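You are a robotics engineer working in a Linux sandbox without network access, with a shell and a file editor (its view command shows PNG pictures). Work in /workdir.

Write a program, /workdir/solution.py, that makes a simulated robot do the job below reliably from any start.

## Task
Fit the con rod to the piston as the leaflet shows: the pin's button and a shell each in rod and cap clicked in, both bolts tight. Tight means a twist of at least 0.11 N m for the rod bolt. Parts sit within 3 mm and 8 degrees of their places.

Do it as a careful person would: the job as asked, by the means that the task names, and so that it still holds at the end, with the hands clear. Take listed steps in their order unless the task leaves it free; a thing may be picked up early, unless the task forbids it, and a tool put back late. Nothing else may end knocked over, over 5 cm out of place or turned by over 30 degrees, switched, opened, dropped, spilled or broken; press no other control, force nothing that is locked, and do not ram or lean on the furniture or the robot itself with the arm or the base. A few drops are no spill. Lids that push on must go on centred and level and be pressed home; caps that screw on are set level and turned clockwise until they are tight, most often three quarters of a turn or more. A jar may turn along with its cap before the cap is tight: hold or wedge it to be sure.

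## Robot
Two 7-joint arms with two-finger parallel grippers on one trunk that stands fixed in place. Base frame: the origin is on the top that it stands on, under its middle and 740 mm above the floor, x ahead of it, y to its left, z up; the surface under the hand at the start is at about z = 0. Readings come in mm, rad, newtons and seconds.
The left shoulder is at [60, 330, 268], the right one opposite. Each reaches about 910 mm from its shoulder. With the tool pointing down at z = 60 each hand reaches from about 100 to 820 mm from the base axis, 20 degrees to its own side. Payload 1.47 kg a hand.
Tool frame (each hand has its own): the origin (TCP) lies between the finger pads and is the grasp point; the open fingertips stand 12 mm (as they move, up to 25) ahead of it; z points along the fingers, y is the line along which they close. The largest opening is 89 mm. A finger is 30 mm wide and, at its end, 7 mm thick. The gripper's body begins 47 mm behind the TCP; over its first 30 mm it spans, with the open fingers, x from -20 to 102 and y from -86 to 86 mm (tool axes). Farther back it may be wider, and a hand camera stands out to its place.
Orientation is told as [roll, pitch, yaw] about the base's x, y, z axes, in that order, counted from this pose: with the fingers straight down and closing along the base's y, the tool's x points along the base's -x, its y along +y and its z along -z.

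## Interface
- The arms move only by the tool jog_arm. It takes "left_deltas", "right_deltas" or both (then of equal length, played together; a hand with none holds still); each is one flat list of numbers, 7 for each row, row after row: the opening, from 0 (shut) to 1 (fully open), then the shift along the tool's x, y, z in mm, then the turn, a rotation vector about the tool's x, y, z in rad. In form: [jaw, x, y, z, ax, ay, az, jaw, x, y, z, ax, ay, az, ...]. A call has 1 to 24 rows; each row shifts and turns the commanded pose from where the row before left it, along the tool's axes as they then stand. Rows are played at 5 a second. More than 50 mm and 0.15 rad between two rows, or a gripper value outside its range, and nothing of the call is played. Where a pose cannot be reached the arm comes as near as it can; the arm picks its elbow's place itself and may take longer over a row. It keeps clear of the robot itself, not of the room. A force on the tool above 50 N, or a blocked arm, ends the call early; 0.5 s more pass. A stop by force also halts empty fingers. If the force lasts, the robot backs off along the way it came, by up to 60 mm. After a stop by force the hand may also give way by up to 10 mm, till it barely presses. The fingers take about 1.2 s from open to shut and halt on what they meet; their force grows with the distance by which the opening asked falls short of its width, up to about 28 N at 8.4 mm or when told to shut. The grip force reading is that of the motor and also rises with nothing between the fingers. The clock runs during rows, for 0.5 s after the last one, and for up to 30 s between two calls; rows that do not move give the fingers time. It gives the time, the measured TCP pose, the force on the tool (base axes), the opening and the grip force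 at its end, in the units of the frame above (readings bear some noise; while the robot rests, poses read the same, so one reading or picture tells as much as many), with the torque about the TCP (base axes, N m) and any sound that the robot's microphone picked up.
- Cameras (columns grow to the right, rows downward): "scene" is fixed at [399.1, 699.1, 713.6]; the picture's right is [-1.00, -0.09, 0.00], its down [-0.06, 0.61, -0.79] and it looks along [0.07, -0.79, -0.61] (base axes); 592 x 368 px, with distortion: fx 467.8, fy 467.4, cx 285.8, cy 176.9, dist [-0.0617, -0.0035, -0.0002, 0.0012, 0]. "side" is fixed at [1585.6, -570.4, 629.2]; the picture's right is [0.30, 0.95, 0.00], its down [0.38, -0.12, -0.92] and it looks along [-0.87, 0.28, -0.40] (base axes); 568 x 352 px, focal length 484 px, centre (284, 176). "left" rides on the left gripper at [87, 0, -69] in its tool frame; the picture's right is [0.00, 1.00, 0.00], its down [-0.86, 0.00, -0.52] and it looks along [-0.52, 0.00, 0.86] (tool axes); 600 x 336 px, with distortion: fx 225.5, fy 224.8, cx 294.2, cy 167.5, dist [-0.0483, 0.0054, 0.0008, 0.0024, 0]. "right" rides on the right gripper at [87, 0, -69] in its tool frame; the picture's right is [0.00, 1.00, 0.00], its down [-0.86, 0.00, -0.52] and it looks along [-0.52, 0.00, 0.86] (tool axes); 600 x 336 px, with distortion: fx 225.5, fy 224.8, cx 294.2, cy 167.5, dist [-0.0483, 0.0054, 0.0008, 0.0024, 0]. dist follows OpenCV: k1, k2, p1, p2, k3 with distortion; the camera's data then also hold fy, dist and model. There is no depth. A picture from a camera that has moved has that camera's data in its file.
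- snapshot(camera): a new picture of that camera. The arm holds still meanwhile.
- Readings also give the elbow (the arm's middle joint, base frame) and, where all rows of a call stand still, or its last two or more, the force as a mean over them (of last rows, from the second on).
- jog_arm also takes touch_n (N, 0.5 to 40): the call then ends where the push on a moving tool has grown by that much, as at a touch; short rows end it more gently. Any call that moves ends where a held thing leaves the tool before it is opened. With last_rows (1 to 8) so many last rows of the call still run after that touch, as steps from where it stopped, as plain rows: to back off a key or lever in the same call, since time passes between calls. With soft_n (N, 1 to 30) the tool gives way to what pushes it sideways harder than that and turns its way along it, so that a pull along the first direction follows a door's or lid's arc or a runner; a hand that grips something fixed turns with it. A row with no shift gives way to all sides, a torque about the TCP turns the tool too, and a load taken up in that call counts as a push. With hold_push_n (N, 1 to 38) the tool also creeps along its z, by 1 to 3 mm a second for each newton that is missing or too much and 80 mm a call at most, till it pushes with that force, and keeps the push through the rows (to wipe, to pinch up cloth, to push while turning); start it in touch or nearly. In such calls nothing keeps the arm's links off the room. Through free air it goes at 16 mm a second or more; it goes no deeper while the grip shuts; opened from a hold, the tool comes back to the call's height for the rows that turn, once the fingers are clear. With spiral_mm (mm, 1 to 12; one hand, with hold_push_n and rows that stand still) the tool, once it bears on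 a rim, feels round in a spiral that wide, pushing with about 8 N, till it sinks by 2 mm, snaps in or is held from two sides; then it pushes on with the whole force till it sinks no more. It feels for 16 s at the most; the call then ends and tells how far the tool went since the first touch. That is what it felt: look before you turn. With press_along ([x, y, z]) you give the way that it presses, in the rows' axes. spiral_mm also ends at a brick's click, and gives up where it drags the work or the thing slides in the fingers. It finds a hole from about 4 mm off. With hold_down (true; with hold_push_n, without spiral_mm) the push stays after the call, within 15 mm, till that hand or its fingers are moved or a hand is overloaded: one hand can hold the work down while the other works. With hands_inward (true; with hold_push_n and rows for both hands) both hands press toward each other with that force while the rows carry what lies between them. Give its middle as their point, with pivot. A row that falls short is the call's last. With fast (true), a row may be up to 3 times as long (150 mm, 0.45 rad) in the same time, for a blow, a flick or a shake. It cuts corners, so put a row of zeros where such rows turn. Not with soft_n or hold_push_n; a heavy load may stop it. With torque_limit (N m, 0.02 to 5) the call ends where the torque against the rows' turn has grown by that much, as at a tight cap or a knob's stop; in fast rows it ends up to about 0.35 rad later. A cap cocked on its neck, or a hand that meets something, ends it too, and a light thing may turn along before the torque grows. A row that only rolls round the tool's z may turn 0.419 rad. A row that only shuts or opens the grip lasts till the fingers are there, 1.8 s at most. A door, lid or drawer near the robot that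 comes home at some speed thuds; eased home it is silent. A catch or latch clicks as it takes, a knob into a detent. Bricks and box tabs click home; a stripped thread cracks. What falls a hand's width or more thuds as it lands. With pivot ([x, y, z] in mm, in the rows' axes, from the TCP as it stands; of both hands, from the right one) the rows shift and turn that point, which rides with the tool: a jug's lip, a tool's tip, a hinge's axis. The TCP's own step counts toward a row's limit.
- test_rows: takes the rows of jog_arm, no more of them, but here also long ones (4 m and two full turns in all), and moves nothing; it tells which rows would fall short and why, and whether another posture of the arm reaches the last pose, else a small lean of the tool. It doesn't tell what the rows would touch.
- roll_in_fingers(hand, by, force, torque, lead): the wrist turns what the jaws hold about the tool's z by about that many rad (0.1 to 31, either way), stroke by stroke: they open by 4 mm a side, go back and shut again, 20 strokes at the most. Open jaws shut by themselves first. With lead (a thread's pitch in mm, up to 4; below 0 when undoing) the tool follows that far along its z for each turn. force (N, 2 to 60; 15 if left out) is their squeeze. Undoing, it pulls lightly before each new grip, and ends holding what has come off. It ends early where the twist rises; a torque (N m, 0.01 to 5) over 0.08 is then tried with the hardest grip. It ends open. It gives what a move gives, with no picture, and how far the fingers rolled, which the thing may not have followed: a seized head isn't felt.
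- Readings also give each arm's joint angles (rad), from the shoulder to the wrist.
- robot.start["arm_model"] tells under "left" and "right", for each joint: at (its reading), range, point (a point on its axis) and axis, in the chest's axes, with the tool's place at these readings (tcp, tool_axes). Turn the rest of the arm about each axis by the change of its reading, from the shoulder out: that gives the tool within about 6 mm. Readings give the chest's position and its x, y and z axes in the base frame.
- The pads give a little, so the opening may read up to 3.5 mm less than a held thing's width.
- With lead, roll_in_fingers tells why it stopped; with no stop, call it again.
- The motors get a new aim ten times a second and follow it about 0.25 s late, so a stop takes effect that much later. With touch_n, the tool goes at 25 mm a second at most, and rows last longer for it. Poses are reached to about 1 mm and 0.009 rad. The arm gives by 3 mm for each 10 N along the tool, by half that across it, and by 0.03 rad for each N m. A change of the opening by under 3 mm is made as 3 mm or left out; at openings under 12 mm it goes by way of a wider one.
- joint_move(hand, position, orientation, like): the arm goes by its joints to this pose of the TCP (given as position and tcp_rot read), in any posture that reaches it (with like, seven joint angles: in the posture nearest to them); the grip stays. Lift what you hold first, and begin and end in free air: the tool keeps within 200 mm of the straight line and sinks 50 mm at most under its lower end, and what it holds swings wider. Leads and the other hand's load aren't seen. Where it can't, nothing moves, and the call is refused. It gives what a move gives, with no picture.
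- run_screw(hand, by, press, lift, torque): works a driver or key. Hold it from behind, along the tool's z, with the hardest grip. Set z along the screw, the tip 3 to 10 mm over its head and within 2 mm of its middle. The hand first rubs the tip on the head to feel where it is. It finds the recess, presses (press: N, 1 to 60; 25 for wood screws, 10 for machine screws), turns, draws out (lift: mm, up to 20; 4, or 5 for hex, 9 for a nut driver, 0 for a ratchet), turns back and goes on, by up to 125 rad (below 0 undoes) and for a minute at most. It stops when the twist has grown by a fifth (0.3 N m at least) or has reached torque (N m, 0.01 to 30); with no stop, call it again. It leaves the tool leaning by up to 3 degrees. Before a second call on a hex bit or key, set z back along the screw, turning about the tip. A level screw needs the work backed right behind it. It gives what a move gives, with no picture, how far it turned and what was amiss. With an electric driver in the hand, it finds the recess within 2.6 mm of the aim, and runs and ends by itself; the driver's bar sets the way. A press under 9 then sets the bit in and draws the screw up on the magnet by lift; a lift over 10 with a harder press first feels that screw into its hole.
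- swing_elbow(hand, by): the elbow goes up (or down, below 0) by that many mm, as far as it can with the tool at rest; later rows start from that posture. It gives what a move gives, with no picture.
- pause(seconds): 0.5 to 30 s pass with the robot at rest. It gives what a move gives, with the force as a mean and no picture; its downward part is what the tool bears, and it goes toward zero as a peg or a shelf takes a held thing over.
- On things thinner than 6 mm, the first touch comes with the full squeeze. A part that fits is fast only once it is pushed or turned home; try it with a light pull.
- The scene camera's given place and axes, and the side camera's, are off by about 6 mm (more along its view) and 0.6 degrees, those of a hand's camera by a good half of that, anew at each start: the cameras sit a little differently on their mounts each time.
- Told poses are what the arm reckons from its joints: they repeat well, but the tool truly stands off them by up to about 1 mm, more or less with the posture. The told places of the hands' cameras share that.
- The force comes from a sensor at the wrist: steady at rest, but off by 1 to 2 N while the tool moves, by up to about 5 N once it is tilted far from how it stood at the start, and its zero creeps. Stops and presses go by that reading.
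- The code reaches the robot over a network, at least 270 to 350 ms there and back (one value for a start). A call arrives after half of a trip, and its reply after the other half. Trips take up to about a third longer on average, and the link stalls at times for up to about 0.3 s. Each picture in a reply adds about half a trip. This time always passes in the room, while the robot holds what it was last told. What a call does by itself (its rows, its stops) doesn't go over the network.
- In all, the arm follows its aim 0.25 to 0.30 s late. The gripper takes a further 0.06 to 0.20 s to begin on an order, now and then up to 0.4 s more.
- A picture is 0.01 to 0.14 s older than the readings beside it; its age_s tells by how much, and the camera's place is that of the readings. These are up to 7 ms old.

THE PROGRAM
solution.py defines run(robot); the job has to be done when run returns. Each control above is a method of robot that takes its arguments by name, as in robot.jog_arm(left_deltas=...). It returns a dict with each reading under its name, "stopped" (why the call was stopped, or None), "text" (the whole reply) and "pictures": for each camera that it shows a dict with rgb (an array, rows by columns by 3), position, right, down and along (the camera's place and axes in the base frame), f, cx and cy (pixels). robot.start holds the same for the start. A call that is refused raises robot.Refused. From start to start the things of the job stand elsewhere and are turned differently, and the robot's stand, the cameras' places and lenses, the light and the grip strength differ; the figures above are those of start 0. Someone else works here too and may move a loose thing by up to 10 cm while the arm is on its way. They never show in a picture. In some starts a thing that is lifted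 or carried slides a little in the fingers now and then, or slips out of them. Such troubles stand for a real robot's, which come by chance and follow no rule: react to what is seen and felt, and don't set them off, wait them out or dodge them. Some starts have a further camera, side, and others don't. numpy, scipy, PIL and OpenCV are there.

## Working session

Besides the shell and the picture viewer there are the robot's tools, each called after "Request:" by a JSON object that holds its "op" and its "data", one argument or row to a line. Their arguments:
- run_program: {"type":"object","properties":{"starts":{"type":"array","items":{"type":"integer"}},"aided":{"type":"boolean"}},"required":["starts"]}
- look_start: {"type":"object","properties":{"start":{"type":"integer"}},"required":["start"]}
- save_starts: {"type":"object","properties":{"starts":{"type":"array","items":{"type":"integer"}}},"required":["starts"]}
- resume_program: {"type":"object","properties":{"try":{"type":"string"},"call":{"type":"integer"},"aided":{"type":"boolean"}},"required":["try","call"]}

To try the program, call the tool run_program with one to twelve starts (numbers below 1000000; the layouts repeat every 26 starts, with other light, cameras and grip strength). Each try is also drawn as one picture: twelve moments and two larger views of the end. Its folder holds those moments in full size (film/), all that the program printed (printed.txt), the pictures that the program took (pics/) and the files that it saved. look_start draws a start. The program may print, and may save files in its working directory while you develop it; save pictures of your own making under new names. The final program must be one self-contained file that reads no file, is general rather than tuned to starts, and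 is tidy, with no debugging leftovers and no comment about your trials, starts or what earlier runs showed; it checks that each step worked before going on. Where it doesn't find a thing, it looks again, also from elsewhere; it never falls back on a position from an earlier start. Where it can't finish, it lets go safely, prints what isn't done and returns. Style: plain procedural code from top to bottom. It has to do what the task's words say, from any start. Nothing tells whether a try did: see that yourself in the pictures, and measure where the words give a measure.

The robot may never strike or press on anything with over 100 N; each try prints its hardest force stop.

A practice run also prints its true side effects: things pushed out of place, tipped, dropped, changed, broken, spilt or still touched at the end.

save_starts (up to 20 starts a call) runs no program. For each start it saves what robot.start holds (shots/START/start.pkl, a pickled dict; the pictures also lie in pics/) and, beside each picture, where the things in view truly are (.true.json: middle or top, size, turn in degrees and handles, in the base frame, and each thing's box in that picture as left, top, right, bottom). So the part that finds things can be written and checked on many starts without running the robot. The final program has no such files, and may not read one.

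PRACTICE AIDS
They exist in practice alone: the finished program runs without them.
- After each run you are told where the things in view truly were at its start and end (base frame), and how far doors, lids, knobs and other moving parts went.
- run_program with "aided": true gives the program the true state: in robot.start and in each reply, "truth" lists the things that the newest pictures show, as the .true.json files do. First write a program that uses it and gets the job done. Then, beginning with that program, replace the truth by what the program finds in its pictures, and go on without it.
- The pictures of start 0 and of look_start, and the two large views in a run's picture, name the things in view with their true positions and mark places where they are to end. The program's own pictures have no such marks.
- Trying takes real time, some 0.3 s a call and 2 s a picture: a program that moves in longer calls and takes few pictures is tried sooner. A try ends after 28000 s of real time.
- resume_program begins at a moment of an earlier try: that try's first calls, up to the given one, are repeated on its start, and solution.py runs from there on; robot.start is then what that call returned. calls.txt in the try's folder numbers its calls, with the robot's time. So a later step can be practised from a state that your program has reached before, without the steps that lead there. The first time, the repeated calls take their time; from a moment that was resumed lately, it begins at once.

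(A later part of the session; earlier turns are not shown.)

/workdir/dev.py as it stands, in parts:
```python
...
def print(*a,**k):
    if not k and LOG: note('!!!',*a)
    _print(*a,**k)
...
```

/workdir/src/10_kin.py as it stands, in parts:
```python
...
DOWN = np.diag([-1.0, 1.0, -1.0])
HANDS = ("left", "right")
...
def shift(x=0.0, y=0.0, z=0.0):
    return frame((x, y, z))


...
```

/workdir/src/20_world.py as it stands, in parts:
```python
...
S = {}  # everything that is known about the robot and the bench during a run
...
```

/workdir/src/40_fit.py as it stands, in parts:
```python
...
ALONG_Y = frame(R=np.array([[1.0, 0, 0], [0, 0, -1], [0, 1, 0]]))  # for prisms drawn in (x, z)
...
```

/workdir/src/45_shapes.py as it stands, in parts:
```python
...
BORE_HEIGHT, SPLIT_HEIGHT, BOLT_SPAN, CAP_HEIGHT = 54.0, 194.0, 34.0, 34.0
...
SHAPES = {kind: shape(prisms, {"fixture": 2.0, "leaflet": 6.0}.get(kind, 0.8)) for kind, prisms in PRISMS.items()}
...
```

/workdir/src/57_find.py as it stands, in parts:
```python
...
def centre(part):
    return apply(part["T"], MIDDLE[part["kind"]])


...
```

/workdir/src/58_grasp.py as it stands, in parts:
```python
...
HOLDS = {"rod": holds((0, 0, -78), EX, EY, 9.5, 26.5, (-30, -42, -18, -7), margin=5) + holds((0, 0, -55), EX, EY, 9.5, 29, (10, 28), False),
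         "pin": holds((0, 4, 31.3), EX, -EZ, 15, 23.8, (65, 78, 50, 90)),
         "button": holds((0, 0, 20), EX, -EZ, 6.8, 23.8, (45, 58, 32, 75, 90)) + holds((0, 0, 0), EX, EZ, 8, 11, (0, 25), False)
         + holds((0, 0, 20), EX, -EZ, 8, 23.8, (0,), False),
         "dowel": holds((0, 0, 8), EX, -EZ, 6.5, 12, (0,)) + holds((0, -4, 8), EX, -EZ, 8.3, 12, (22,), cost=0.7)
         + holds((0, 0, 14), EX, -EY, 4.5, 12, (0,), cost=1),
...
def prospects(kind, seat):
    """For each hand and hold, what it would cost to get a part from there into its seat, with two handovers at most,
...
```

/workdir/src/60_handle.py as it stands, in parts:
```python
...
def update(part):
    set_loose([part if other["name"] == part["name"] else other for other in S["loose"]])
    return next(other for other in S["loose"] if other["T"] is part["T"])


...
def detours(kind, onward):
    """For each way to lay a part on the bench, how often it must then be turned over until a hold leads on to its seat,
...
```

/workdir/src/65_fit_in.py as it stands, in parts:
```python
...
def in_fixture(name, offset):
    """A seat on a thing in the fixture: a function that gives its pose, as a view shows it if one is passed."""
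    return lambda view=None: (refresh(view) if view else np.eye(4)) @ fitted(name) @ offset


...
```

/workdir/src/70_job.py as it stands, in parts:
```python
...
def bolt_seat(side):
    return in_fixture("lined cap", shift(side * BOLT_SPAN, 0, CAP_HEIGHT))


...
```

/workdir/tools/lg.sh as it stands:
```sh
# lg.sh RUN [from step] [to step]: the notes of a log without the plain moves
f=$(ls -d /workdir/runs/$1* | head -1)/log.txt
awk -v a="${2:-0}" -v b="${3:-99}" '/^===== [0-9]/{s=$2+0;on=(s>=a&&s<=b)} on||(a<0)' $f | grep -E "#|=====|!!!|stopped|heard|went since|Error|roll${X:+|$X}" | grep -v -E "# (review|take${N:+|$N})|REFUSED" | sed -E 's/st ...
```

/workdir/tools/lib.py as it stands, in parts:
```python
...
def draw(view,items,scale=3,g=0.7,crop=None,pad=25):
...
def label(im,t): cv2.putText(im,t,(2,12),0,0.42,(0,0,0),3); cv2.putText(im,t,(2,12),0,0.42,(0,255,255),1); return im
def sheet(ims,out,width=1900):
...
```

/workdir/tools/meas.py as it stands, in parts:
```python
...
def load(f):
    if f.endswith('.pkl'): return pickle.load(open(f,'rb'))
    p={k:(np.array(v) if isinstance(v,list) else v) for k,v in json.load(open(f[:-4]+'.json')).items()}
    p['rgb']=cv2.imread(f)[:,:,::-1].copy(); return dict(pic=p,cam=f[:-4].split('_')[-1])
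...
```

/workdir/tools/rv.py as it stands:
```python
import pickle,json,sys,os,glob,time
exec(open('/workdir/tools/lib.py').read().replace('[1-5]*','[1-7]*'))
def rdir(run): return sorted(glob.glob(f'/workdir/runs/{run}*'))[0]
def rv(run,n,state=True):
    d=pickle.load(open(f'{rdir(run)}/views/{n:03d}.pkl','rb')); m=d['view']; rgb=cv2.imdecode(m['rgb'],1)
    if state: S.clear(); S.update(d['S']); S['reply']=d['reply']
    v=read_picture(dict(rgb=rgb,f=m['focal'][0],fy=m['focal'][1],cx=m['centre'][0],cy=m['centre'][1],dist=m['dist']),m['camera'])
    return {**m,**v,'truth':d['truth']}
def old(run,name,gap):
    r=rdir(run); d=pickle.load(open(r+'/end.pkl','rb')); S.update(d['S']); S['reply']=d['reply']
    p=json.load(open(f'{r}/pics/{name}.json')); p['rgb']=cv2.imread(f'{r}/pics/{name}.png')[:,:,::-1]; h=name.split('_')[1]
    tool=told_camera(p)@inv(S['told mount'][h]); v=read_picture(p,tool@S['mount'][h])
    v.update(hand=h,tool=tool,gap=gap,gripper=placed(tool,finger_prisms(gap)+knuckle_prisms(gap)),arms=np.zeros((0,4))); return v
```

Request:
{"op": "run_program", "data": {
  "starts": [14,16,17,20,22,24],
  "aided": true
}}

```text
start 14: the program ran to its end; ended at 377 s after 179 calls; force stops 0; side effects: pr button on the floor; picture: runs/032_start14/film.png
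truly, at the start (base frame, mm): con rod middle [645.0, -352.0, 12.0], turned 54.0 degrees; gudgeon pin middle [382.0, -71.0, 26.0], turned 135.0 degrees; rod cap middle [752.0, -419.0, 17.0], turned -147.0 degrees; ring dowel middle [519.0, -47.0, 8.0], turned 47.0 degrees; ring dowel middle [141.0, -181.0, 8.0], turned -85.0 degrees; pin button middle [284.0, 8.0, 10.0], turned 40.0 degrees; copper bearing shell middle [676.0, -623.0, 13.0], turned 91.0 degrees; bright bearing shell middle [626.0, -190.0, 13.0], turned -17.0 degrees; rod bolt middle [331.0, 59.0, 6.0], turned 83.0 degrees; rod bolt middle [291.0, -329.0, 6.0], turned 159.0 degrees; leaflet middle [344.0, -608.0, 133.0], turned 140.0 degrees; slipper piston middle [453.0, -255.0, 45.0], turned 135.0 degrees
truly, at the end (base frame, mm): con rod middle [453.0, -255.0, 115.0], turned 135.0 degrees; gudgeon pin middle [452.0, -255.0, 53.0], turned -45.0 degrees; rod cap middle [752.0, -419.0, 17.0], turned -147.0 degrees; ring dowel middle [519.0, -47.0, 8.0], turned 47.0 degrees; ring dowel middle [141.0, -181.0, 8.0], turned -85.0 degrees; pin button middle [1731.0, 1815.0, -728.0], turned -118.0 degrees; copper bearing shell middle [676.0, -623.0, 13.0], turned 91.0 degrees; bright bearing shell middle [626.0, -190.0, 13.0], turned -17.0 degrees; rod bolt middle [331.0, 59.0, 6.0], turned 83.0 degrees; rod bolt middle [291.0, -329.0, 6.0], turned 159.0 degrees; leaflet middle [344.0, -608.0, 133.0], turned 140.0 degrees
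the rod in the piston: the rod has left the fingers; trying again
the pin: the pin has left the fingers; trying again
the pin's button: the button has left the fingers; trying again
Stopped: the button lies where no hand can take it. Not done: the pin's button, the first dowel, the second dowel, the shell in the rod, the shell in the cap, the cap on the rod, the first bolt, the second bolt, tightening the first bolt, tightening the second bolt

start 16: the program ran to its end; ended at 772 s after 375 calls; force stops 0; side effects: none; picture: runs/032_start16/film.png
truly, at the start (base frame, mm): con rod middle [650.0, -245.0, 12.0], turned 11.0 degrees; gudgeon pin middle [312.0, 0.0, 26.0], turned 135.0 degrees; rod cap middle [462.0, -333.0, 17.0], turned -38.0 degrees; ring dowel middle [514.0, -21.0, 8.0], turned 128.0 degrees; ring dowel middle [375.0, 72.0, 8.0], turned 172.0 degrees; pin button middle [340.0, -53.0, 10.0], turned -163.0 degrees; copper bearing shell middle [678.0, -428.0, 13.0], turned -19.0 degrees; bright bearing shell middle [506.0, -196.0, 13.0], turned 37.0 degrees; rod bolt middle [124.0, -233.0, 7.0], turned 18.0 degrees; rod bolt middle [300.0, -268.0, 6.0], turned -153.0 degrees; slipper piston middle [382.0, -184.0, 45.0], turned 135.0 degrees; leaflet middle [288.0, -600.0, 133.0], turned 151.0 degrees
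truly, at the end (base frame, mm): con rod middle [412.0, -40.0, 15.0], turned 94.0 degrees; gudgeon pin middle [381.0, -184.0, 53.0], turned 137.0 degrees; rod cap middle [462.0, -333.0, 17.0], turned -38.0 degrees; ring dowel middle [406.0, -208.0, 180.0], turned 155.0 degrees; ring dowel middle [363.0, -171.0, 40.0], turned -130.0 degrees; pin button middle [404.0, -161.0, 54.0], turned -43.0 degrees; copper bearing shell middle [678.0, -428.0, 13.0], turned -19.0 degrees; bright bearing shell middle [506.0, -196.0, 13.0], turned 37.0 degrees; rod bolt middle [124.0, -233.0, 7.0], turned 18.0 degrees; rod bolt middle [300.0, -268.0, 6.0], turned -153.0 degrees; leaflet middle [288.0, -600.0, 133.0], turned 151.0 degrees
the pin: the pin has left the fingers; trying again
the pin's button: the part is not where it was; trying again
the pin's button: the fingers did not get hold of the button; trying again
the pin's button: the part is not where it was; trying again
the pin's button: the button has left the fingers; trying again
the pin's button: the part is not where it was; trying again
the first dowel: the dowel has left the fingers; trying again
the first dowel: the dowel is not in its seat; trying again
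the first dowel: the part is not where it was; trying again
the first dowel: the part is not where it was; trying again
Stopped: the dowel lies where no hand can take it. Not done: the first dowel, the second dowel, the shell in the rod, the shell in the cap, the cap on the rod, the first bolt, the second bolt, tightening the first bolt, tightening the second bolt

start 17: the program ran to its end; ended at 665 s after 332 calls; force stops 0; side effects: none; picture: runs/032_start17/film.png
truly, at the start (base frame, mm): con rod middle [694.0, -422.0, 12.0], turned 48.0 degrees; gudgeon pin middle [382.0, -71.0, 26.0], turned 135.0 degrees; rod cap middle [540.0, -387.0, 17.0], turned -170.0 degrees; ring dowel middle [202.0, -180.0, 8.0], turned 149.0 degrees; ring dowel middle [210.0, 110.0, 8.0], turned 34.0 degrees; pin button middle [285.0, 93.0, 10.0], turned -36.0 degrees; copper bearing shell middle [660.0, -578.0, 13.0], turned -56.0 degrees; bright bearing shell middle [487.0, -496.0, 13.0], turned -131.0 degrees; rod bolt middle [483.0, -86.0, 6.0], turned 139.0 degrees; rod bolt middle [128.0, -61.0, 6.0], turned -111.0 degrees; leaflet middle [392.0, -663.0, 133.0], turned 133.0 degrees; slipper piston middle [453.0, -255.0, 45.0], turned 135.0 degrees
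truly, at the end (base frame, mm): con rod middle [452.0, -255.0, 115.0], turned 135.0 degrees; gudgeon pin middle [452.0, -255.0, 53.0], turned 135.0 degrees; rod cap middle [545.0, -398.0, 17.0], turned -161.0 degrees; ring dowel middle [477.0, -279.0, 196.0], turned 171.0 degrees; ring dowel middle [166.0, -325.0, 6.0], turned 173.0 degrees; pin button middle [475.0, -232.0, 54.0], turned 135.0 degrees; copper bearing shell middle [660.0, -578.0, 13.0], turned -56.0 degrees; bright bearing shell middle [487.0, -496.0, 13.0], turned -131.0 degrees; rod bolt middle [483.0, -86.0, 6.0], turned 139.0 degrees; rod bolt middle [128.0, -61.0, 6.0], turned -111.0 degrees; leaflet middle [392.0, -663.0, 133.0], turned 133.0 degrees
the rod in the piston: the rod has left the fingers; trying again
the first dowel: the dowel has left the fingers; trying again
the second dowel: the dowel has left the fingers; trying again
Stopped: the dowel lies where no hand can take it. Not done: the second dowel, the shell in the rod, the shell in the cap, the cap on the rod, the first bolt, the second bolt, tightening the first bolt, tightening the second bolt

start 20: the program ran to its end; ended at 637 s after 329 calls; force stops 0; side effects: none; picture: runs/032_start20/film.png
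truly, at the start (base frame, mm): con rod middle [712.0, -301.0, 12.0], turned 75.0 degrees; gudgeon pin middle [382.0, -71.0, 26.0], turned 135.0 degrees; rod cap middle [608.0, -207.0, 17.0], turned -170.0 degrees; ring dowel middle [463.0, -120.0, 8.0], turned -96.0 degrees; ring dowel middle [546.0, -135.0, 8.0], turned -47.0 degrees; pin button middle [539.0, -384.0, 10.0], turned -171.0 degrees; copper bearing shell middle [758.0, -501.0, 13.0], turned 174.0 degrees; bright bearing shell middle [524.0, -499.0, 13.0], turned -27.0 degrees; rod bolt middle [162.0, 39.0, 6.0], turned 123.0 degrees; rod bolt middle [308.0, -282.0, 6.0], turned 150.0 degrees; slipper piston middle [453.0, -255.0, 45.0], turned 135.0 degrees; leaflet middle [457.0, -681.0, 133.0], turned 124.0 degrees
truly, at the end (base frame, mm): con rod middle [453.0, -255.0, 115.0], turned 136.0 degrees; gudgeon pin middle [452.0, -255.0, 53.0], turned 48.0 degrees; rod cap middle [608.0, -207.0, 17.0], turned -170.0 degrees; ring dowel middle [428.0, -233.0, 197.0], turned -80.0 degrees; ring dowel middle [477.0, -279.0, 196.0], turned -1.0 degrees; pin button middle [475.0, -232.0, 54.0], turned -44.0 degrees; copper bearing shell middle [758.0, -501.0, 13.0], turned 174.0 degrees; bright bearing shell middle [524.0, -499.0, 13.0], turned -27.0 degrees; rod bolt middle [162.0, 39.0, 6.0], turned 123.0 degrees; rod bolt middle [308.0, -282.0, 6.0], turned 150.0 degrees
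the rod in the piston: the rod has left the fingers; trying again
the pin: the pin has left the fingers; trying again
the pin's button: the part is not where it was; trying again
the first dowel: the dowel has left the fingers; trying again
the second dowel: the dowel has left the fingers; trying again
Stopped: the dowel lies where no hand can take it. Not done: the second dowel, the shell in the rod, the shell in the cap, the cap on the rod, the first bolt, the second bolt, tightening the first bolt, tightening the second bolt

start 22: the program ran to its end; ended at 1006 s after 509 calls; force stops 0; side effects: pr cap on the floor; pr lower on the floor; picture: runs/032_start22/film.png
truly, at the start (base frame, mm): con rod middle [569.0, -136.0, 12.0], turned 52.0 degrees; gudgeon pin middle [241.0, 70.0, 26.0], turned 135.0 degrees; rod cap middle [461.0, -277.0, 17.0], turned 2.0 degrees; ring dowel middle [281.0, 56.0, 8.0], turned 54.0 degrees; ring dowel middle [320.0, 165.0, 8.0], turned 159.0 degrees; pin button middle [-42.0, 75.0, 10.0], turned -115.0 degrees; copper bearing shell middle [704.0, -242.0, 13.0], turned 67.0 degrees; bright bearing shell middle [431.0, -186.0, 13.0], turned 34.0 degrees; rod bolt middle [442.0, 72.0, 6.0], turned 71.0 degrees; rod bolt middle [102.0, 120.0, 6.0], turned 133.0 degrees; slipper piston middle [311.0, -113.0, 45.0], turned 135.0 degrees; leaflet middle [349.0, -561.0, 133.0], turned 129.0 degrees
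truly, at the end (base frame, mm): con rod middle [311.0, -113.0, 115.0], turned -45.0 degrees; gudgeon pin middle [311.0, -114.0, 53.0], turned -45.0 degrees; rod cap middle [1371.0, 709.0, -728.0], turned 173.0 degrees; ring dowel middle [335.0, -137.0, 196.0], turned -51.0 degrees; ring dowel middle [288.0, -89.0, 196.0], turned 99.0 degrees; pin button middle [334.0, -91.0, 54.0], turned -45.0 degrees; copper bearing shell middle [311.0, -113.0, 181.0], turned 135.0 degrees; bright bearing shell middle [1371.0, 713.0, -728.0], turned 173.0 degrees; rod bolt middle [442.0, 72.0, 6.0], turned 71.0 degrees; rod bolt middle [102.0, 120.0, 6.0], turned 133.0 degrees; leaflet middle [349.0, -561.0, 133.0], turned 129.0 degrees
the rod in the piston: the rod has left the fingers; trying again
the pin's button: the button has left the fingers; trying again
the first dowel: the dowel has left the fingers; trying again
the second dowel: the fingers did not get hold of the dowel; trying again
the cap on the rod: the lined cap has left the fingers; trying again
Stopped: the lined cap lies where no hand can take it. Not done: the cap on the rod, the first bolt, the second bolt, tightening the first bolt, tightening the second bolt

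start 24: the program ran to its end; ended at 871 s after 425 calls; force stops 0; side effects: none; picture: runs/032_start24/film.png
truly, at the start (base frame, mm): con rod middle [612.0, -382.0, 12.0], turned 33.0 degrees; gudgeon pin middle [312.0, -71.0, 26.0], turned 135.0 degrees; rod cap middle [413.0, -439.0, 17.0], turned 136.0 degrees; ring dowel middle [258.0, -222.0, 8.0], turned 17.0 degrees; ring dowel middle [510.0, -241.0, 8.0], turned -98.0 degrees; pin button middle [311.0, -378.0, 10.0], turned -92.0 degrees; copper bearing shell middle [786.0, -611.0, 13.0], turned 47.0 degrees; bright bearing shell middle [615.0, -195.0, 13.0], turned 51.0 degrees; rod bolt middle [27.0, -140.0, 6.0], turned -86.0 degrees; rod bolt middle [317.0, 41.0, 6.0], turned 117.0 degrees; leaflet middle [373.0, -705.0, 133.0], turned 124.0 degrees; slipper piston middle [382.0, -255.0, 45.0], turned 135.0 degrees
truly, at the end (base frame, mm): con rod middle [382.0, -254.0, 115.0], turned -44.0 degrees; gudgeon pin middle [381.0, -255.0, 53.0], turned 134.0 degrees; rod cap middle [401.0, -360.0, 12.0], turned 167.0 degrees; ring dowel middle [406.0, -278.0, 196.0], turned 30.0 degrees; ring dowel middle [357.0, -231.0, 196.0], turned -113.0 degrees; pin button middle [404.0, -232.0, 54.0], turned -45.0 degrees; copper bearing shell middle [382.0, -254.0, 181.0], turned -44.0 degrees; bright bearing shell middle [402.0, -356.0, 12.0], turned -13.0 degrees; rod bolt middle [27.0, -140.0, 6.0], turned -86.0 degrees; rod bolt middle [317.0, 41.0, 6.0], turned 117.0 degrees; leaflet middle [373.0, -705.0, 133.0], turned 124.0 degrees
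the rod in the piston: the rod has left the fingers; trying again
the pin's button: the button has left the fingers; trying again
the pin's button: the part is not where it was; trying again
the pin's button: the right arm found no way; trying again
the pin's button: the right arm found no way; trying again
the pin's button: the right arm found no way; trying again
the cap on the rod: the lined cap has left the fingers; trying again
Stopped: the lined cap lies where no hand can take it. Not done: the cap on the rod, the first bolt, the second bolt, tightening the first bolt, tightening the second bolt
```

```bash
cd /workdir && W=150 X="touc" N="identify" sh tools/lg.sh 032_start16 0 1 | head -30; grep -h -E "TEST DROP|left the tool" runs/032_start*/log.txt | cut -c1-50 | awk '{print $4,$5,$6,$7,$8,$9,$10}' | tr '\n' ';'; ls runs/032_start16/dbg | head -12
```

```text
===== 0 the rod in the piston call 38 82s
46 r r: 13 touc: 5 [651.1 -251.6 30.5] f [-0.2 0.0 -0.4] g 36.7 
 # examine rod [-0.1 -0 -0.1 0.1 -0.1 -0.1] TRUE [-0 0.5 0 ] tilt 90/90 [0.58] 
 # fetch right 1.7 [-0.52 -0.52 -0.67] 25s
54 r r: 5 touc: 12 [458.1 -107.4 166.8] f [0.8 -0.4 0.1] g 0.0 TEST DROP 
 # insert rod [0 0 0.] 32s
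 # refresh [-0.25 0.02 -0.46] [0.53 0.53] 
 # insert_and_look rod [-0.3 -0.1 -0.4 -0.1 -0.1 -0.1] TRUE [ 79.1 -121.5 -99.9] tilt 89/0 [0.53 0.53 0.21 0.22] 34s
===== 1 the pin call 58 116s
66 r r: 13 touc: 5 [338.6 28.2 37.1] f [0.7 0.0 0.4] g 40.0 
 # examine pin [-0 0 -0.1 -0.2 0.3 -0.4] TRUE [-0.4 0.4 -0.3] tilt 90/90 [0.51 0.51 0.5 0.51] 
 # fetch right 0.2 [ 0.27 -0.85 -0.45] 19s
!!! the pin: the pin has left the fingers; trying again
91 r r: 13 touc: 5 [434.1 -99.7 28.0] f [0.1 0.1 0.3] g 39.6 
 # examine pin [ 0.6 0 -1.6 0.1 2.4 0.3] TRUE [-0.9 0 0.8] tilt 92/88 [0.43 0.6 0.62 0.62] 4s
 # fetch right 0.5 [ 0.43 -0.76 -0.48] 23s
103 r r: 5 touc: 12 [446.5 -97.2 61.0] f [1.3 0.6 -1.4] g 23.1 
 # examine pin [-0.1 0 -0.1 0 0.2 -0 ] TRUE [-0.2 0.3 -0.2] tilt 90/90 [0.54 0.53 0.53 0.53] 
 # refresh [-0.09 -0.27 0.31] [0.49 0.49] 
108 r r: 17 touc: 6 [410.9 -134.3 61.8] f [1.5 1.2 -2.2] g 23.1 
 # insert pin [ 0 0 20.5] 41s
 # refresh [ 0.35 -0.34 -0.08] [0.46 0.46] 
119 r r: 5 touc: 12 [444.7 -119.1 53.2] f [0.9 -0.3 0.4] g 0.0 
122 r r: 11 touc: 8 [428.0 -135.9 52.7] f [1.2 0.2 0.4] g 0.0 
123 r r: 16 touc: 8 [422.5 -141.1 53.1] f [2.0 1.1 0.2] g 0.0 row 12 touch 
 # press pin 0.8 56s
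[527.9 -357.1 304.2] f [-0.7 -0.2 -0.1];r: 10 [409.7 -42.3 147.6] f [-0.9;[484.5 -142.3 172.6] f [-0.4 0.3 0.1];r: 5 touc: 12 [458.1 -107.4 166.8];[438.1 -79.0 118.4] f [1.2 0.1 0.1];[306.1 94.2 90.8] f [-0.1 0.1 0.0];[406.5 -208.0 296.6] f [0.3 0.2 -0.1];[375.1 -332.1 335.4] f [-2.8 1.1 -1.3];[477.0 -279.2 296.9] f [0.0 -0.1 0.1];[243.9 -303.8 312.3] f [1.6 1.4 0.3];[524.4 -336.3 248.8] f [1.7 0.0 0.0];[257.2 97.5 219.2] f [0.1 0.4 -0.3];r: 10 [463.1 -119.1 144.5] f [0.5;[428.9 -230.5 296.1] f [0.1 -0.3 0.3];r: 11 [569.6 -136.2 141.2] f [-0.2;[-202.4 41.6 331.4] f [-0.4 -0.9 -0.2];r: 11 [320.6 165.2 144.3] f [0.3;r: 1 [286.5 -88.2 243.0] f [0.2;[435.3 -80.6 272.7] f [0.2 -0.3 0.5];r: 11 [612.0 -381.7 141.2] f [-0.2;[265.1 -476.5 260.9] f [0.1 -0.1 0.4];r: 1 [404.2 -276.7 243.1] f [0.4;r: 10 [390.9 -416.7 151.7] f [0.1;042_identify.png
044_identify.png
049_examine.png
058_insert_and_look.png
058_refresh.png
062_identify.png
064_identify.png
069_examine.png
087_identify.png
089_identify.png
097_examine.png
104_examine.png
```

```bash
cd /workdir && python3 - <<'P'
import glob,re,pickle,numpy as np
n=0;tot=0
for f in sorted(glob.glob('runs/0[23]*/log.txt')):
    L=open(f).read().split('\n'); step=''; takes=sum('# take' in l for l in L); k=0
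    for i,l in enumerate(L):
        if l.startswith('====='): step=l[6:26]
        if 'left the tool' in l and not l.startswith('!!!'):
            j=max(m for m in range(i) if '# take' in L[m] or '# identify' in L[m]); 
            calls=[x for x in L[j:i] if re.match(r'\d+ (joint|jog)',x)]
            print(f[5:16],step,'|',' '.join(l.split()[1:2]),re.search(r'\[.*?\]',l).group(0),(re.search(r'row \d+',l) or [''])[0],'after',len(calls),'|',L[j][4:12]); k+=1
    n+=k; tot+=takes+k
print(n,tot)
P
```

```text
025_start5/ 0 the rod in the pis | jog_a [460.3 -104.7 159.1] row 8 after 55 | take rod
025_start5/ 0 the rod in the pis | joint [460.2 -104.6 159.1]  after 56 | take rod
025_start6/ 2 the pins button ca | joint [451.7 -451.6 178.0]  after 0 | take but
025_start6/ 6 the shell in the c | jog_a [370.1 64.0 87.4] row 6 after 3 | identify
028_start1/ 2 the pins button ca | joint [679.7 -441.5 182.1]  after 1 | take but
028_start1/ 6 the shell in the c | jog_a [275.1 63.1 120.0] row 5 after 1 | take bri
028_start1/ 6 the shell in the c | jog_a [277.1 65.6 73.6] row 5 after 3 | identify
028_start3/ 0 the rod in the pis | joint [643.9 -330.1 238.5]  after 1 | take rod
028_start3/ 5 the shell in the r | joint [489.6 -369.1 234.4]  after 0 | take cop
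028_start5/ 0 the rod in the pis | jog_a [641.4 -225.6 140.7] row 10 after 3 | identify
028_start5/ 6 the shell in the c | joint [423.7 -270.2 257.4]  after 1 | take bri
028_start6/ 6 the shell in the c | jog_a [374.1 63.6 74.7] row 17 after 1 | take bri
031_start5/ 5 the shell in the r | joint [404.0 -219.0 316.1]  after 0 | take cop
031_start5/ 9 the second bolt ca | joint [298.6 34.0 205.8]  after 1 | take bol
031_start5/ 9 the second bolt ca | joint [251.0 -11.6 175.9]  after 0 | take bol
031_start7/ 3 the first dowel ca | jog_a [446.9 -28.6 71.8] row 4 after 3 | identify
16 235
```

```bash
cd /workdir && cat > tools/t31.py <<'P'
exec(open('tools/rv.py').read())
def state(run,i):
    d=pickle.load(open(f'{rdir(run)}/step{i}.pkl','rb')); S.clear(); S.update(d['S']); S['reply']=d['reply']; S['failures']=0
SEATS={'rod':(0,lambda:in_fixture("fixture", shift(z=SPLIT_HEIGHT))),'pin':(1,lambda:in_fixture("piston", shift(z=BORE_HEIGHT) @ ALONG_Y)),'button':(2,lambda:in_fixture("piston", shift(0, -21.3, BORE_HEIGHT) @ ALONG_Y)),
 'dowel':(4,lambda:in_fixture("rod", shift(BOLT_SPAN, 0, 2))),'copper shell':(5,lambda:in_fixture("rod", np.eye(4))),'lined cap':(7,lambda:in_fixture("rod", np.eye(4))),'bolt':(9,lambda:bolt_seat(1))}
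if __name__=='__main__' and len(sys.argv)>1:
  for kind in sys.argv[2:] or SEATS:
    state(sys.argv[1],SEATS[kind][0]); t=time.time()
    on=prospects(kind,SEATS[kind][1]()())
    print(kind,'%.0fs'%(time.time()-t),detours(kind,on)[0])
    for h in HANDS: print('  ',h,' '.join('%d:%.1f'%(n,on[h,n][0]) for n in range(len(HOLDS[kind])) if on[h,n][0]<np.inf))
P
python3 tools/t31.py 031_start8; for s in 24 20 16; do tail -n 300 runs/032_start$s/log.txt | grep -E "identify|review" | tail -2 | cut -c1-200; done
```

```text
rod 1s {0: 0}
   left 0:1.1 1:1.0 2:2.0 3:2.0 4:1.6 5:1.6 6:2.1 7:2.0
   right 0:2.3 1:2.4 2:1.8 3:2.0
pin 1s {1: 0, 2: 0}
   left 0:0.7 1:0.5 2:1.4 3:1.0 4:1.1 5:1.0 6:4.9 7:2.7
   right 0:0.2 1:0.1 2:1.2 3:0.6 4:1.0 5:0.7 6:5.3 7:2.3
button 2s {0: 0, 1: 0, 2: 0, 3: 0}
   left 0:0.6 1:0.6 2:1.0 3:0.9 4:1.3 5:2.1 6:1.5 7:1.5 8:10.3 9:3.0 10:4.2 11:4.2 12:4.3 13:4.3 14:9.0 15:9.0
   right 0:0.2 1:0.0 2:0.4 3:0.3 4:1.5 5:2.6 6:1.2 7:0.9 8:9.7 9:2.5 10:4.7 11:4.7 12:4.9 13:4.9 14:8.4 15:8.4
dowel 1s {0: 0, 1: 0}
   left 0:0.7 1:0.7 2:1.4 3:1.4 4:1.7 5:1.7
   right 0:0.0 1:0.1 2:0.7 3:0.9 4:1.6 5:1.6
copper shell 0s {0: 0, 1: 1, 2: 2}
   left 0:0.8 1:0.8 2:1.7 3:1.6 4:1.6 5:1.7
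   right 0:0.0 1:0.0 2:1.0 3:1.0 4:1.0 5:1.0
lined cap 1s {0: 0, 1: 0, 2: 0}
   left 0:0.8 1:0.8 2:1.5 3:1.5 4:1.5 5:1.5 6:4.1 7:4.1 8:4.4 9:4.4 10:4.8 11:4.8 12:5.0 13:5.0 14:5.3 15:5.3 16:5.7 17:5.7 18:6.5 19:6.5 20:6.9 21:6.9
   right 0:0.1 1:0.1 2:0.8 3:0.8 4:0.9 5:0.9 6:4.8 7:4.8 8:5.1 9:5.1 10:5.5 11:5.5 12:5.7 13:5.7 14:6.0 15:6.0 16:6.4 17:6.4 18:7.1 19:7.1 20:7.5 21:7.5
bolt 2s {0: 0}
   left 0:0.6 1:0.6 2:0.9 3:0.9 4:1.1 5:1.1 6:1.4 7:1.4
   right 0:0.2 1:0.2 2:0.5 3:0.4 4:0.8 5:0.7 6:0.9 7:0.9
  # identify lined cap 0 0.3 [ 414. -438.  16.] [ 0. -0.  0.1] TRUE [ 0.7 -0.7 0.8] tilt 0/0 [0.16 0.17 0.19 0.16] 
  # review [lin1 38 bol0 25 bol0 21] 
  # review [cap0 54 bri0 54 cop0 47 bol0 42 bol0 25] 
  # review [cap0 52 bol0 50 bol0 25 bri0 25 cop0 25 dow0 12] 
  # review [bol0 52 cap0 25 bol0 25 bri0 25 cop0 25] 
  # review [cap0 59 bri0 44 bol0 25 bol0 25 cop0 25 dow0 11] 
```

```bash
cd /workdir && python3 - <<'P'
exec(open('tools/rv.py').read())
ims=[]
for run,kind in (('032_start24','lined cap'),('032_start17','dowel'),('032_start20','dowel'),('032_start16','dowel')):
    n=int(sorted(os.listdir(rdir(run)+'/views'))[-1][:3]); v=rv(run,n)
    d=pickle.load(open(rdir(run)+'/end.pkl','rb'))['S']
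    p=max((p for p in d['loose'] if p['kind']==kind),key=lambda p:p['score']); print(run,n,p['rest'],p['score'],centre(p))
    ims.append(label(draw(v,[(SHAPES[kind],p['T'],[])],scale=2,pad=70),run))
sheet(ims,'v/a.png')
P
```

```text
032_start24 421 1 0.38727660159990346 [ 401.68 -360.62   12.01]
032_start17 328 1 0.14183594929729265 [ 166.31 -326.17    5.85]
032_start20 327 0 0.12127592453631955 [ 656.79 -209.99    8.05]
032_start16 370 0 0.11269591805781967 [ 418.7  -325.25    7.14]
```

View /workdir/v/a.png

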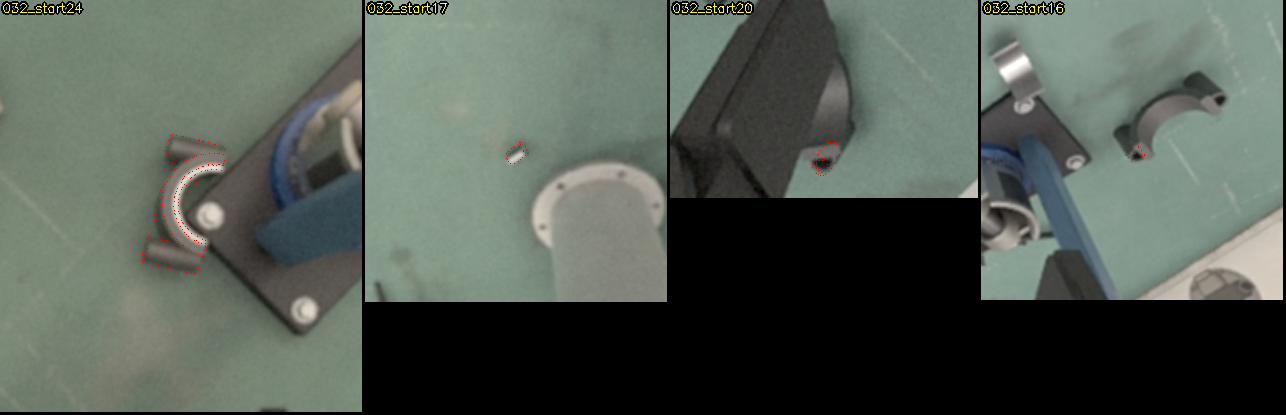

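```bash
cd /workdir && export W=135; X="touc|l: 2 |r: 2 " N="refresh" sh tools/lg.sh 032_start16 2 2 | head -24; echo; X="touc" N="refresh" sh tools/lg.sh 032_start24 2 2 | head -20;  echo; X="touc|l: 2 |r: 2 " N="refresh" sh tools/lg.sh 032_start22 4 4 | head -8
```

```text
===== 2 the pins button call 125 196s
129 r r: 2 [330.1 -72.8 146.6] f [0.9 0.5 -0.1] g 40.0 
 # identify button 2 0.23 [325 -87 10.] [-0.1 -0.1 -0 ] TRUE [ 0.2 2.4 -0.6] tilt 56/57 [0.36 0.39 0.28 0.37] 
 # identify button 2 0.31 [325 -85 9.] [ 0.7 2.9 -0.7] TRUE [-0.5 -0.5 0.1] tilt 56/54 [0.3 0.32 0.3 0.33] 
!!! the pins button: the part is not where it was; trying again
136 r r: 2 [311.3 -90.6 145.1] f [0.9 0.4 0.0] g 30.8 
 # identify button 2 0.41 [326 -85 9.] [ 0 -0 -0.] TRUE [-0.8 -0 0.1] tilt 56/54 [0.2 0.22 0.27 0.36] 
 # identify button 2 0.38 [326 -85 9.] [-0 0 0.1] TRUE [-0.7 -0.1 -0 ] tilt 56/54 [0.19 0.19 0.28 0.36] 
141 r r: 13 touc: 5 [312.3 -91.3 38.4] f [0.8 0.3 0.2] g 30.8 row 13 touch 
142 r r: 2 [312.3 -91.2 38.6] f [0.9 0.3 0.4] g 30.8 
!!! the pins button: the fingers did not get hold of the button; trying again
165 r r: 2 [323.4 -73.7 148.6] f [1.4 0.7 0.3] g 40.0 
 # identify button 0 0.32 [323 -90 10.] [-0 -0.2 -0 ] TRUE [ 3 4.7 -1 ] tilt 57/0 [0.35 0.34 0.34 0.35] 
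 # identify button 2 0.3 [327 -84 9.] [ 3.7 5.3 -0.6] TRUE [-0.7 -0.7 -0.4] tilt 57/57 [0.3 0.27 0.31 0.32] 6s
!!! the pins button: the part is not where it was; trying again
176 r r: 2 [291.8 -87.2 139.0] f [0.6 0.5 0.0] g 40.0 
 # identify button 2 0.44 [326 -85 9.] [-0 0 -0.1] TRUE [-0.5 -0.4 -0.1] tilt 57/57 [0.36 0.34 0.4 0.4 ] 
 # identify button 2 0.45 [327 -85 9.] [ 0.1 0.1 -0.3] TRUE [-0.5 -0.5 0.2] tilt 57/57 [0.37 0.42 0.34 0.48] 
180 r r: 2 [292.7 -87.9 79.3] f [0.5 0.4 0.4] g 30.8 
181 r r: 2 [312.6 -96.8 84.0] f [0.3 0.3 0.4] g 30.8 
182 r r: 13 touc: 5 [312.7 -96.9 33.3] f [0.4 0.4 0.5] g 30.8 
183 r r: 2 [312.7 -96.8 33.5] f [0.3 0.6 0.8] g 24.0 
 # examine button [ 0.1 -0.1 0.1 0 -0 0 ] TRUE [-0.5 -0.1 -1 ] tilt 57/57 [0.65] 
 # fetch right 1.6 [-0.36 -0.38 -0.85] 26s

===== 2 the pins button call 129 225s
 # identify button 0 0.48 [ 311 -378 9.] [ 0 -0 -0.1] TRUE [0.2 0.3 1.4] tilt 0/0 [0.9 0.91] 
 # identify button 0 0.52 [ 311 -378 8.] [-0.2 0.1 -0.1] TRUE [0.4 0.2 1.6] tilt 0/0 [0.89 0.9 ] 
141 r r: 13 touc: 5 [316.6 -381.8 39.5] f [-0.2 -0.1 0.2] g 40.1 
 # examine button [-0.2 -0.1 -0.3 0 -0 -0 ] TRUE [ 0.7 -0.6 -1.7] tilt 0/0 [0.36 0.37 0.36 0.36] 
 # fetch right 0.4 [-0.5 -0.5 -0.71] 17s
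!!! the pins button: the button has left the fingers; trying again
 # identify button 1 0.33 [ 120 -596 10.] [-0 -0 0.] TRUE [-1.6 0.5 0.1] tilt 180/0 [0.25 0.29 0.26 0.25] 
!!! the pins button: the part is not where it was; trying again
 # identify button 1 0.3 [ 119 -597 10.] [ 0 -0 -0.1] TRUE [-1.5 0.8 0.2] tilt 180/0 [0.24 0.25 0.21 0.21] 
 # identify button 1 0.31 [ 120 -597 10.] [ 0.1 0.2 -0 ] TRUE [-1.6 0.6 0.2] tilt 180/0 [0.2 0.22 0.18 0.18] 
165 r r: 13 touc: 5 [121.8 -598.0 40.4] f [-0.2 -0.4 0.3] g 27.1 
 # examine button [-0.2 -0 -0.2 0.1 0.1 -0 ] TRUE [ 1.7 0.1 -0.2] tilt 180/0 [0.42 0.31 0.31 0.32] 
!!! the pins button: the right arm found no way; trying again
!!! the pins button: the right arm found no way; trying again
!!! the pins button: the right arm found no way; trying again
 # examine button [-0 -0 -0 0 0.1 -0 ] TRUE [ 1.4 -0.2 -0.7] tilt 121/58 [0.44 0.45 0.47 0.47] 
202 l l: 7 touc: 5 [368.4 51.9 231.4] f [0.3 -0.9 0.4] g 40.1 
 # examine button [ 0.3 0.1 0.3 -0 -0 0 ] TRUE [-1 -0.3 0.6] tilt 121/58 [0.72] 
 # hand_over 126s

===== 4 the second dowel call 314 442s
321 l l: 2 [320.8 166.1 144.9] f [0.6 -0.5 0.8] g 27.6 
 # identify dowel 0 0.36 [321 164 8.] [-0 -0 -0.] TRUE [-0.2 0.6 0.1] tilt 0/0 [0.32 0.26 0.25 0.23] 
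 # identify dowel 0 0.35 [321 165 8.] [-0.4 0.3 -0.1] TRUE [0.2 0.2 0.1] tilt 0/0 [0.27 0.25 0.19 0.21] 
326 l l: 13 touc: 5 [320.5 164.4 34.3] f [0.3 -0.4 0.6] g 27.6 
327 l l: 2 [320.6 164.4 34.4] f [0.1 -0.1 0.4] g 0.0 
328 l l: 2 [320.6 164.4 34.4] f [0.6 -0.4 0.8] g 28.1 
!!! the second dowel: the fingers did not get hold of the dowel; trying again
```

```bash
cd /workdir && sed -n '/^322 /,/^352 /p' runs/032_start22/log.txt | grep -v -E "review|joint" | cut -c1-130; python3 - <<'P'
exec(open('tools/rv.py').read())
ims=[]
for n in (322,324):
    v=rv('032_start22',n); print(Rotation.from_matrix(v['tool'][:3,:3]@DOWN).as_euler('xyz',degrees=True))
    p=max((p for p in S['loose'] if p['kind']=='dowel'),key=lambda p:p['score'])
    ims.append(label(draw(v,[(SHAPES['dowel'],p['T'],[])],scale=2,pad=70),str(n)))
sheet(ims,'v/a.png')
P
```

```text
322 snapshot left
  # identify dowel 0 0.36 [321. 164.  8.] [-0. -0. -0.] TRUE [-0.2 0.6 0.1] tilt 0/0 [0.32 0.26 0.25 0.23] 
323 jog_a l l: 4 [321.3 163.9 83.9] f [0.3 -0.3 0.6] g 27.6  
324 snapshot left
  # identify dowel 0 0.35 [321. 165.  8.] [-0.4 0.3 -0.1] TRUE [0.2 0.2 0.1] tilt 0/0 [0.27 0.25 0.19 0.21] 
325 jog_a l l: 1 [321.0 164.8 84.5] f [0.5 -0.6 0.4] g 27.6  
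326 jog_a l l: 13 touc: 5 [320.5 164.4 34.3] f [0.3 -0.4 0.6] g 27.6  
327 jog_a l l: 2 [320.6 164.4 34.4] f [0.1 -0.1 0.4] g 0.0  
328 jog_a l l: 2 [320.6 164.4 34.4] f [0.6 -0.4 0.8] g 28.1  
329 jog_a l l: 6 [320.6 164.5 144.8] f [0.4 -0.1 0.1] g 28.1  
!!! the second dowel: the fingers did not get hold of the dowel; trying again
332 jog_a l l: 2 [429.3 164.3 195.7] f [0.2 -0.7 0.3] g 88.8  
333 snapshot left
342 jog_a r r: 2 [239.8 197.8 144.3] f [0.4 0.3 0.3] g 28.1  
343 snapshot right
  # identify dowel 0 0.52 [240. 199.  8.] [0. 0. 0.] TRUE [ 0. -0.9 0.1] tilt 0/2 [0.81 0.81] 
344 jog_a r r: 4 [240.2 199.6 84.1] f [0.3 0.0 0.6] g 28.1  
345 snapshot right
  # identify dowel 0 0.45 [240. 199.  8.] [-0.1 0.2 0.3] TRUE [ 0.1 -1.1 -0.2] tilt 0/2 [0.32 0.32 0.26 0.28] 
346 jog_a r r: 1 [240.4 199.1 84.3] f [0.5 0.3 0.5] g 28.1  
347 jog_a r r: 13 touc: 5 [240.0 199.6 34.6] f [0.3 0.1 0.5] g 28.1  
348 jog_a r r: 2 [240.1 199.5 34.8] f [0.4 0.3 0.5] g 12.0  
349 jog_a r r: 10 [240.7 199.3 145.1] f [0.4 0.0 0.3] g 12.0  
350 snapshot right
  # examine dowel [ 0.1 -0.  0.1 0. -0.4 0. ] TRUE [-0.5 0.4 0.4] tilt 0/2 [0.45 0.49 0.49 0.5 ] 
  # take dowel right [1] 1.5 17s
  # fetch right 0.5 [ 0.01 -0.01 -1. ] 25s
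[-0.11 -0.11 30.14]
[ 0.    0.   30.14]
```

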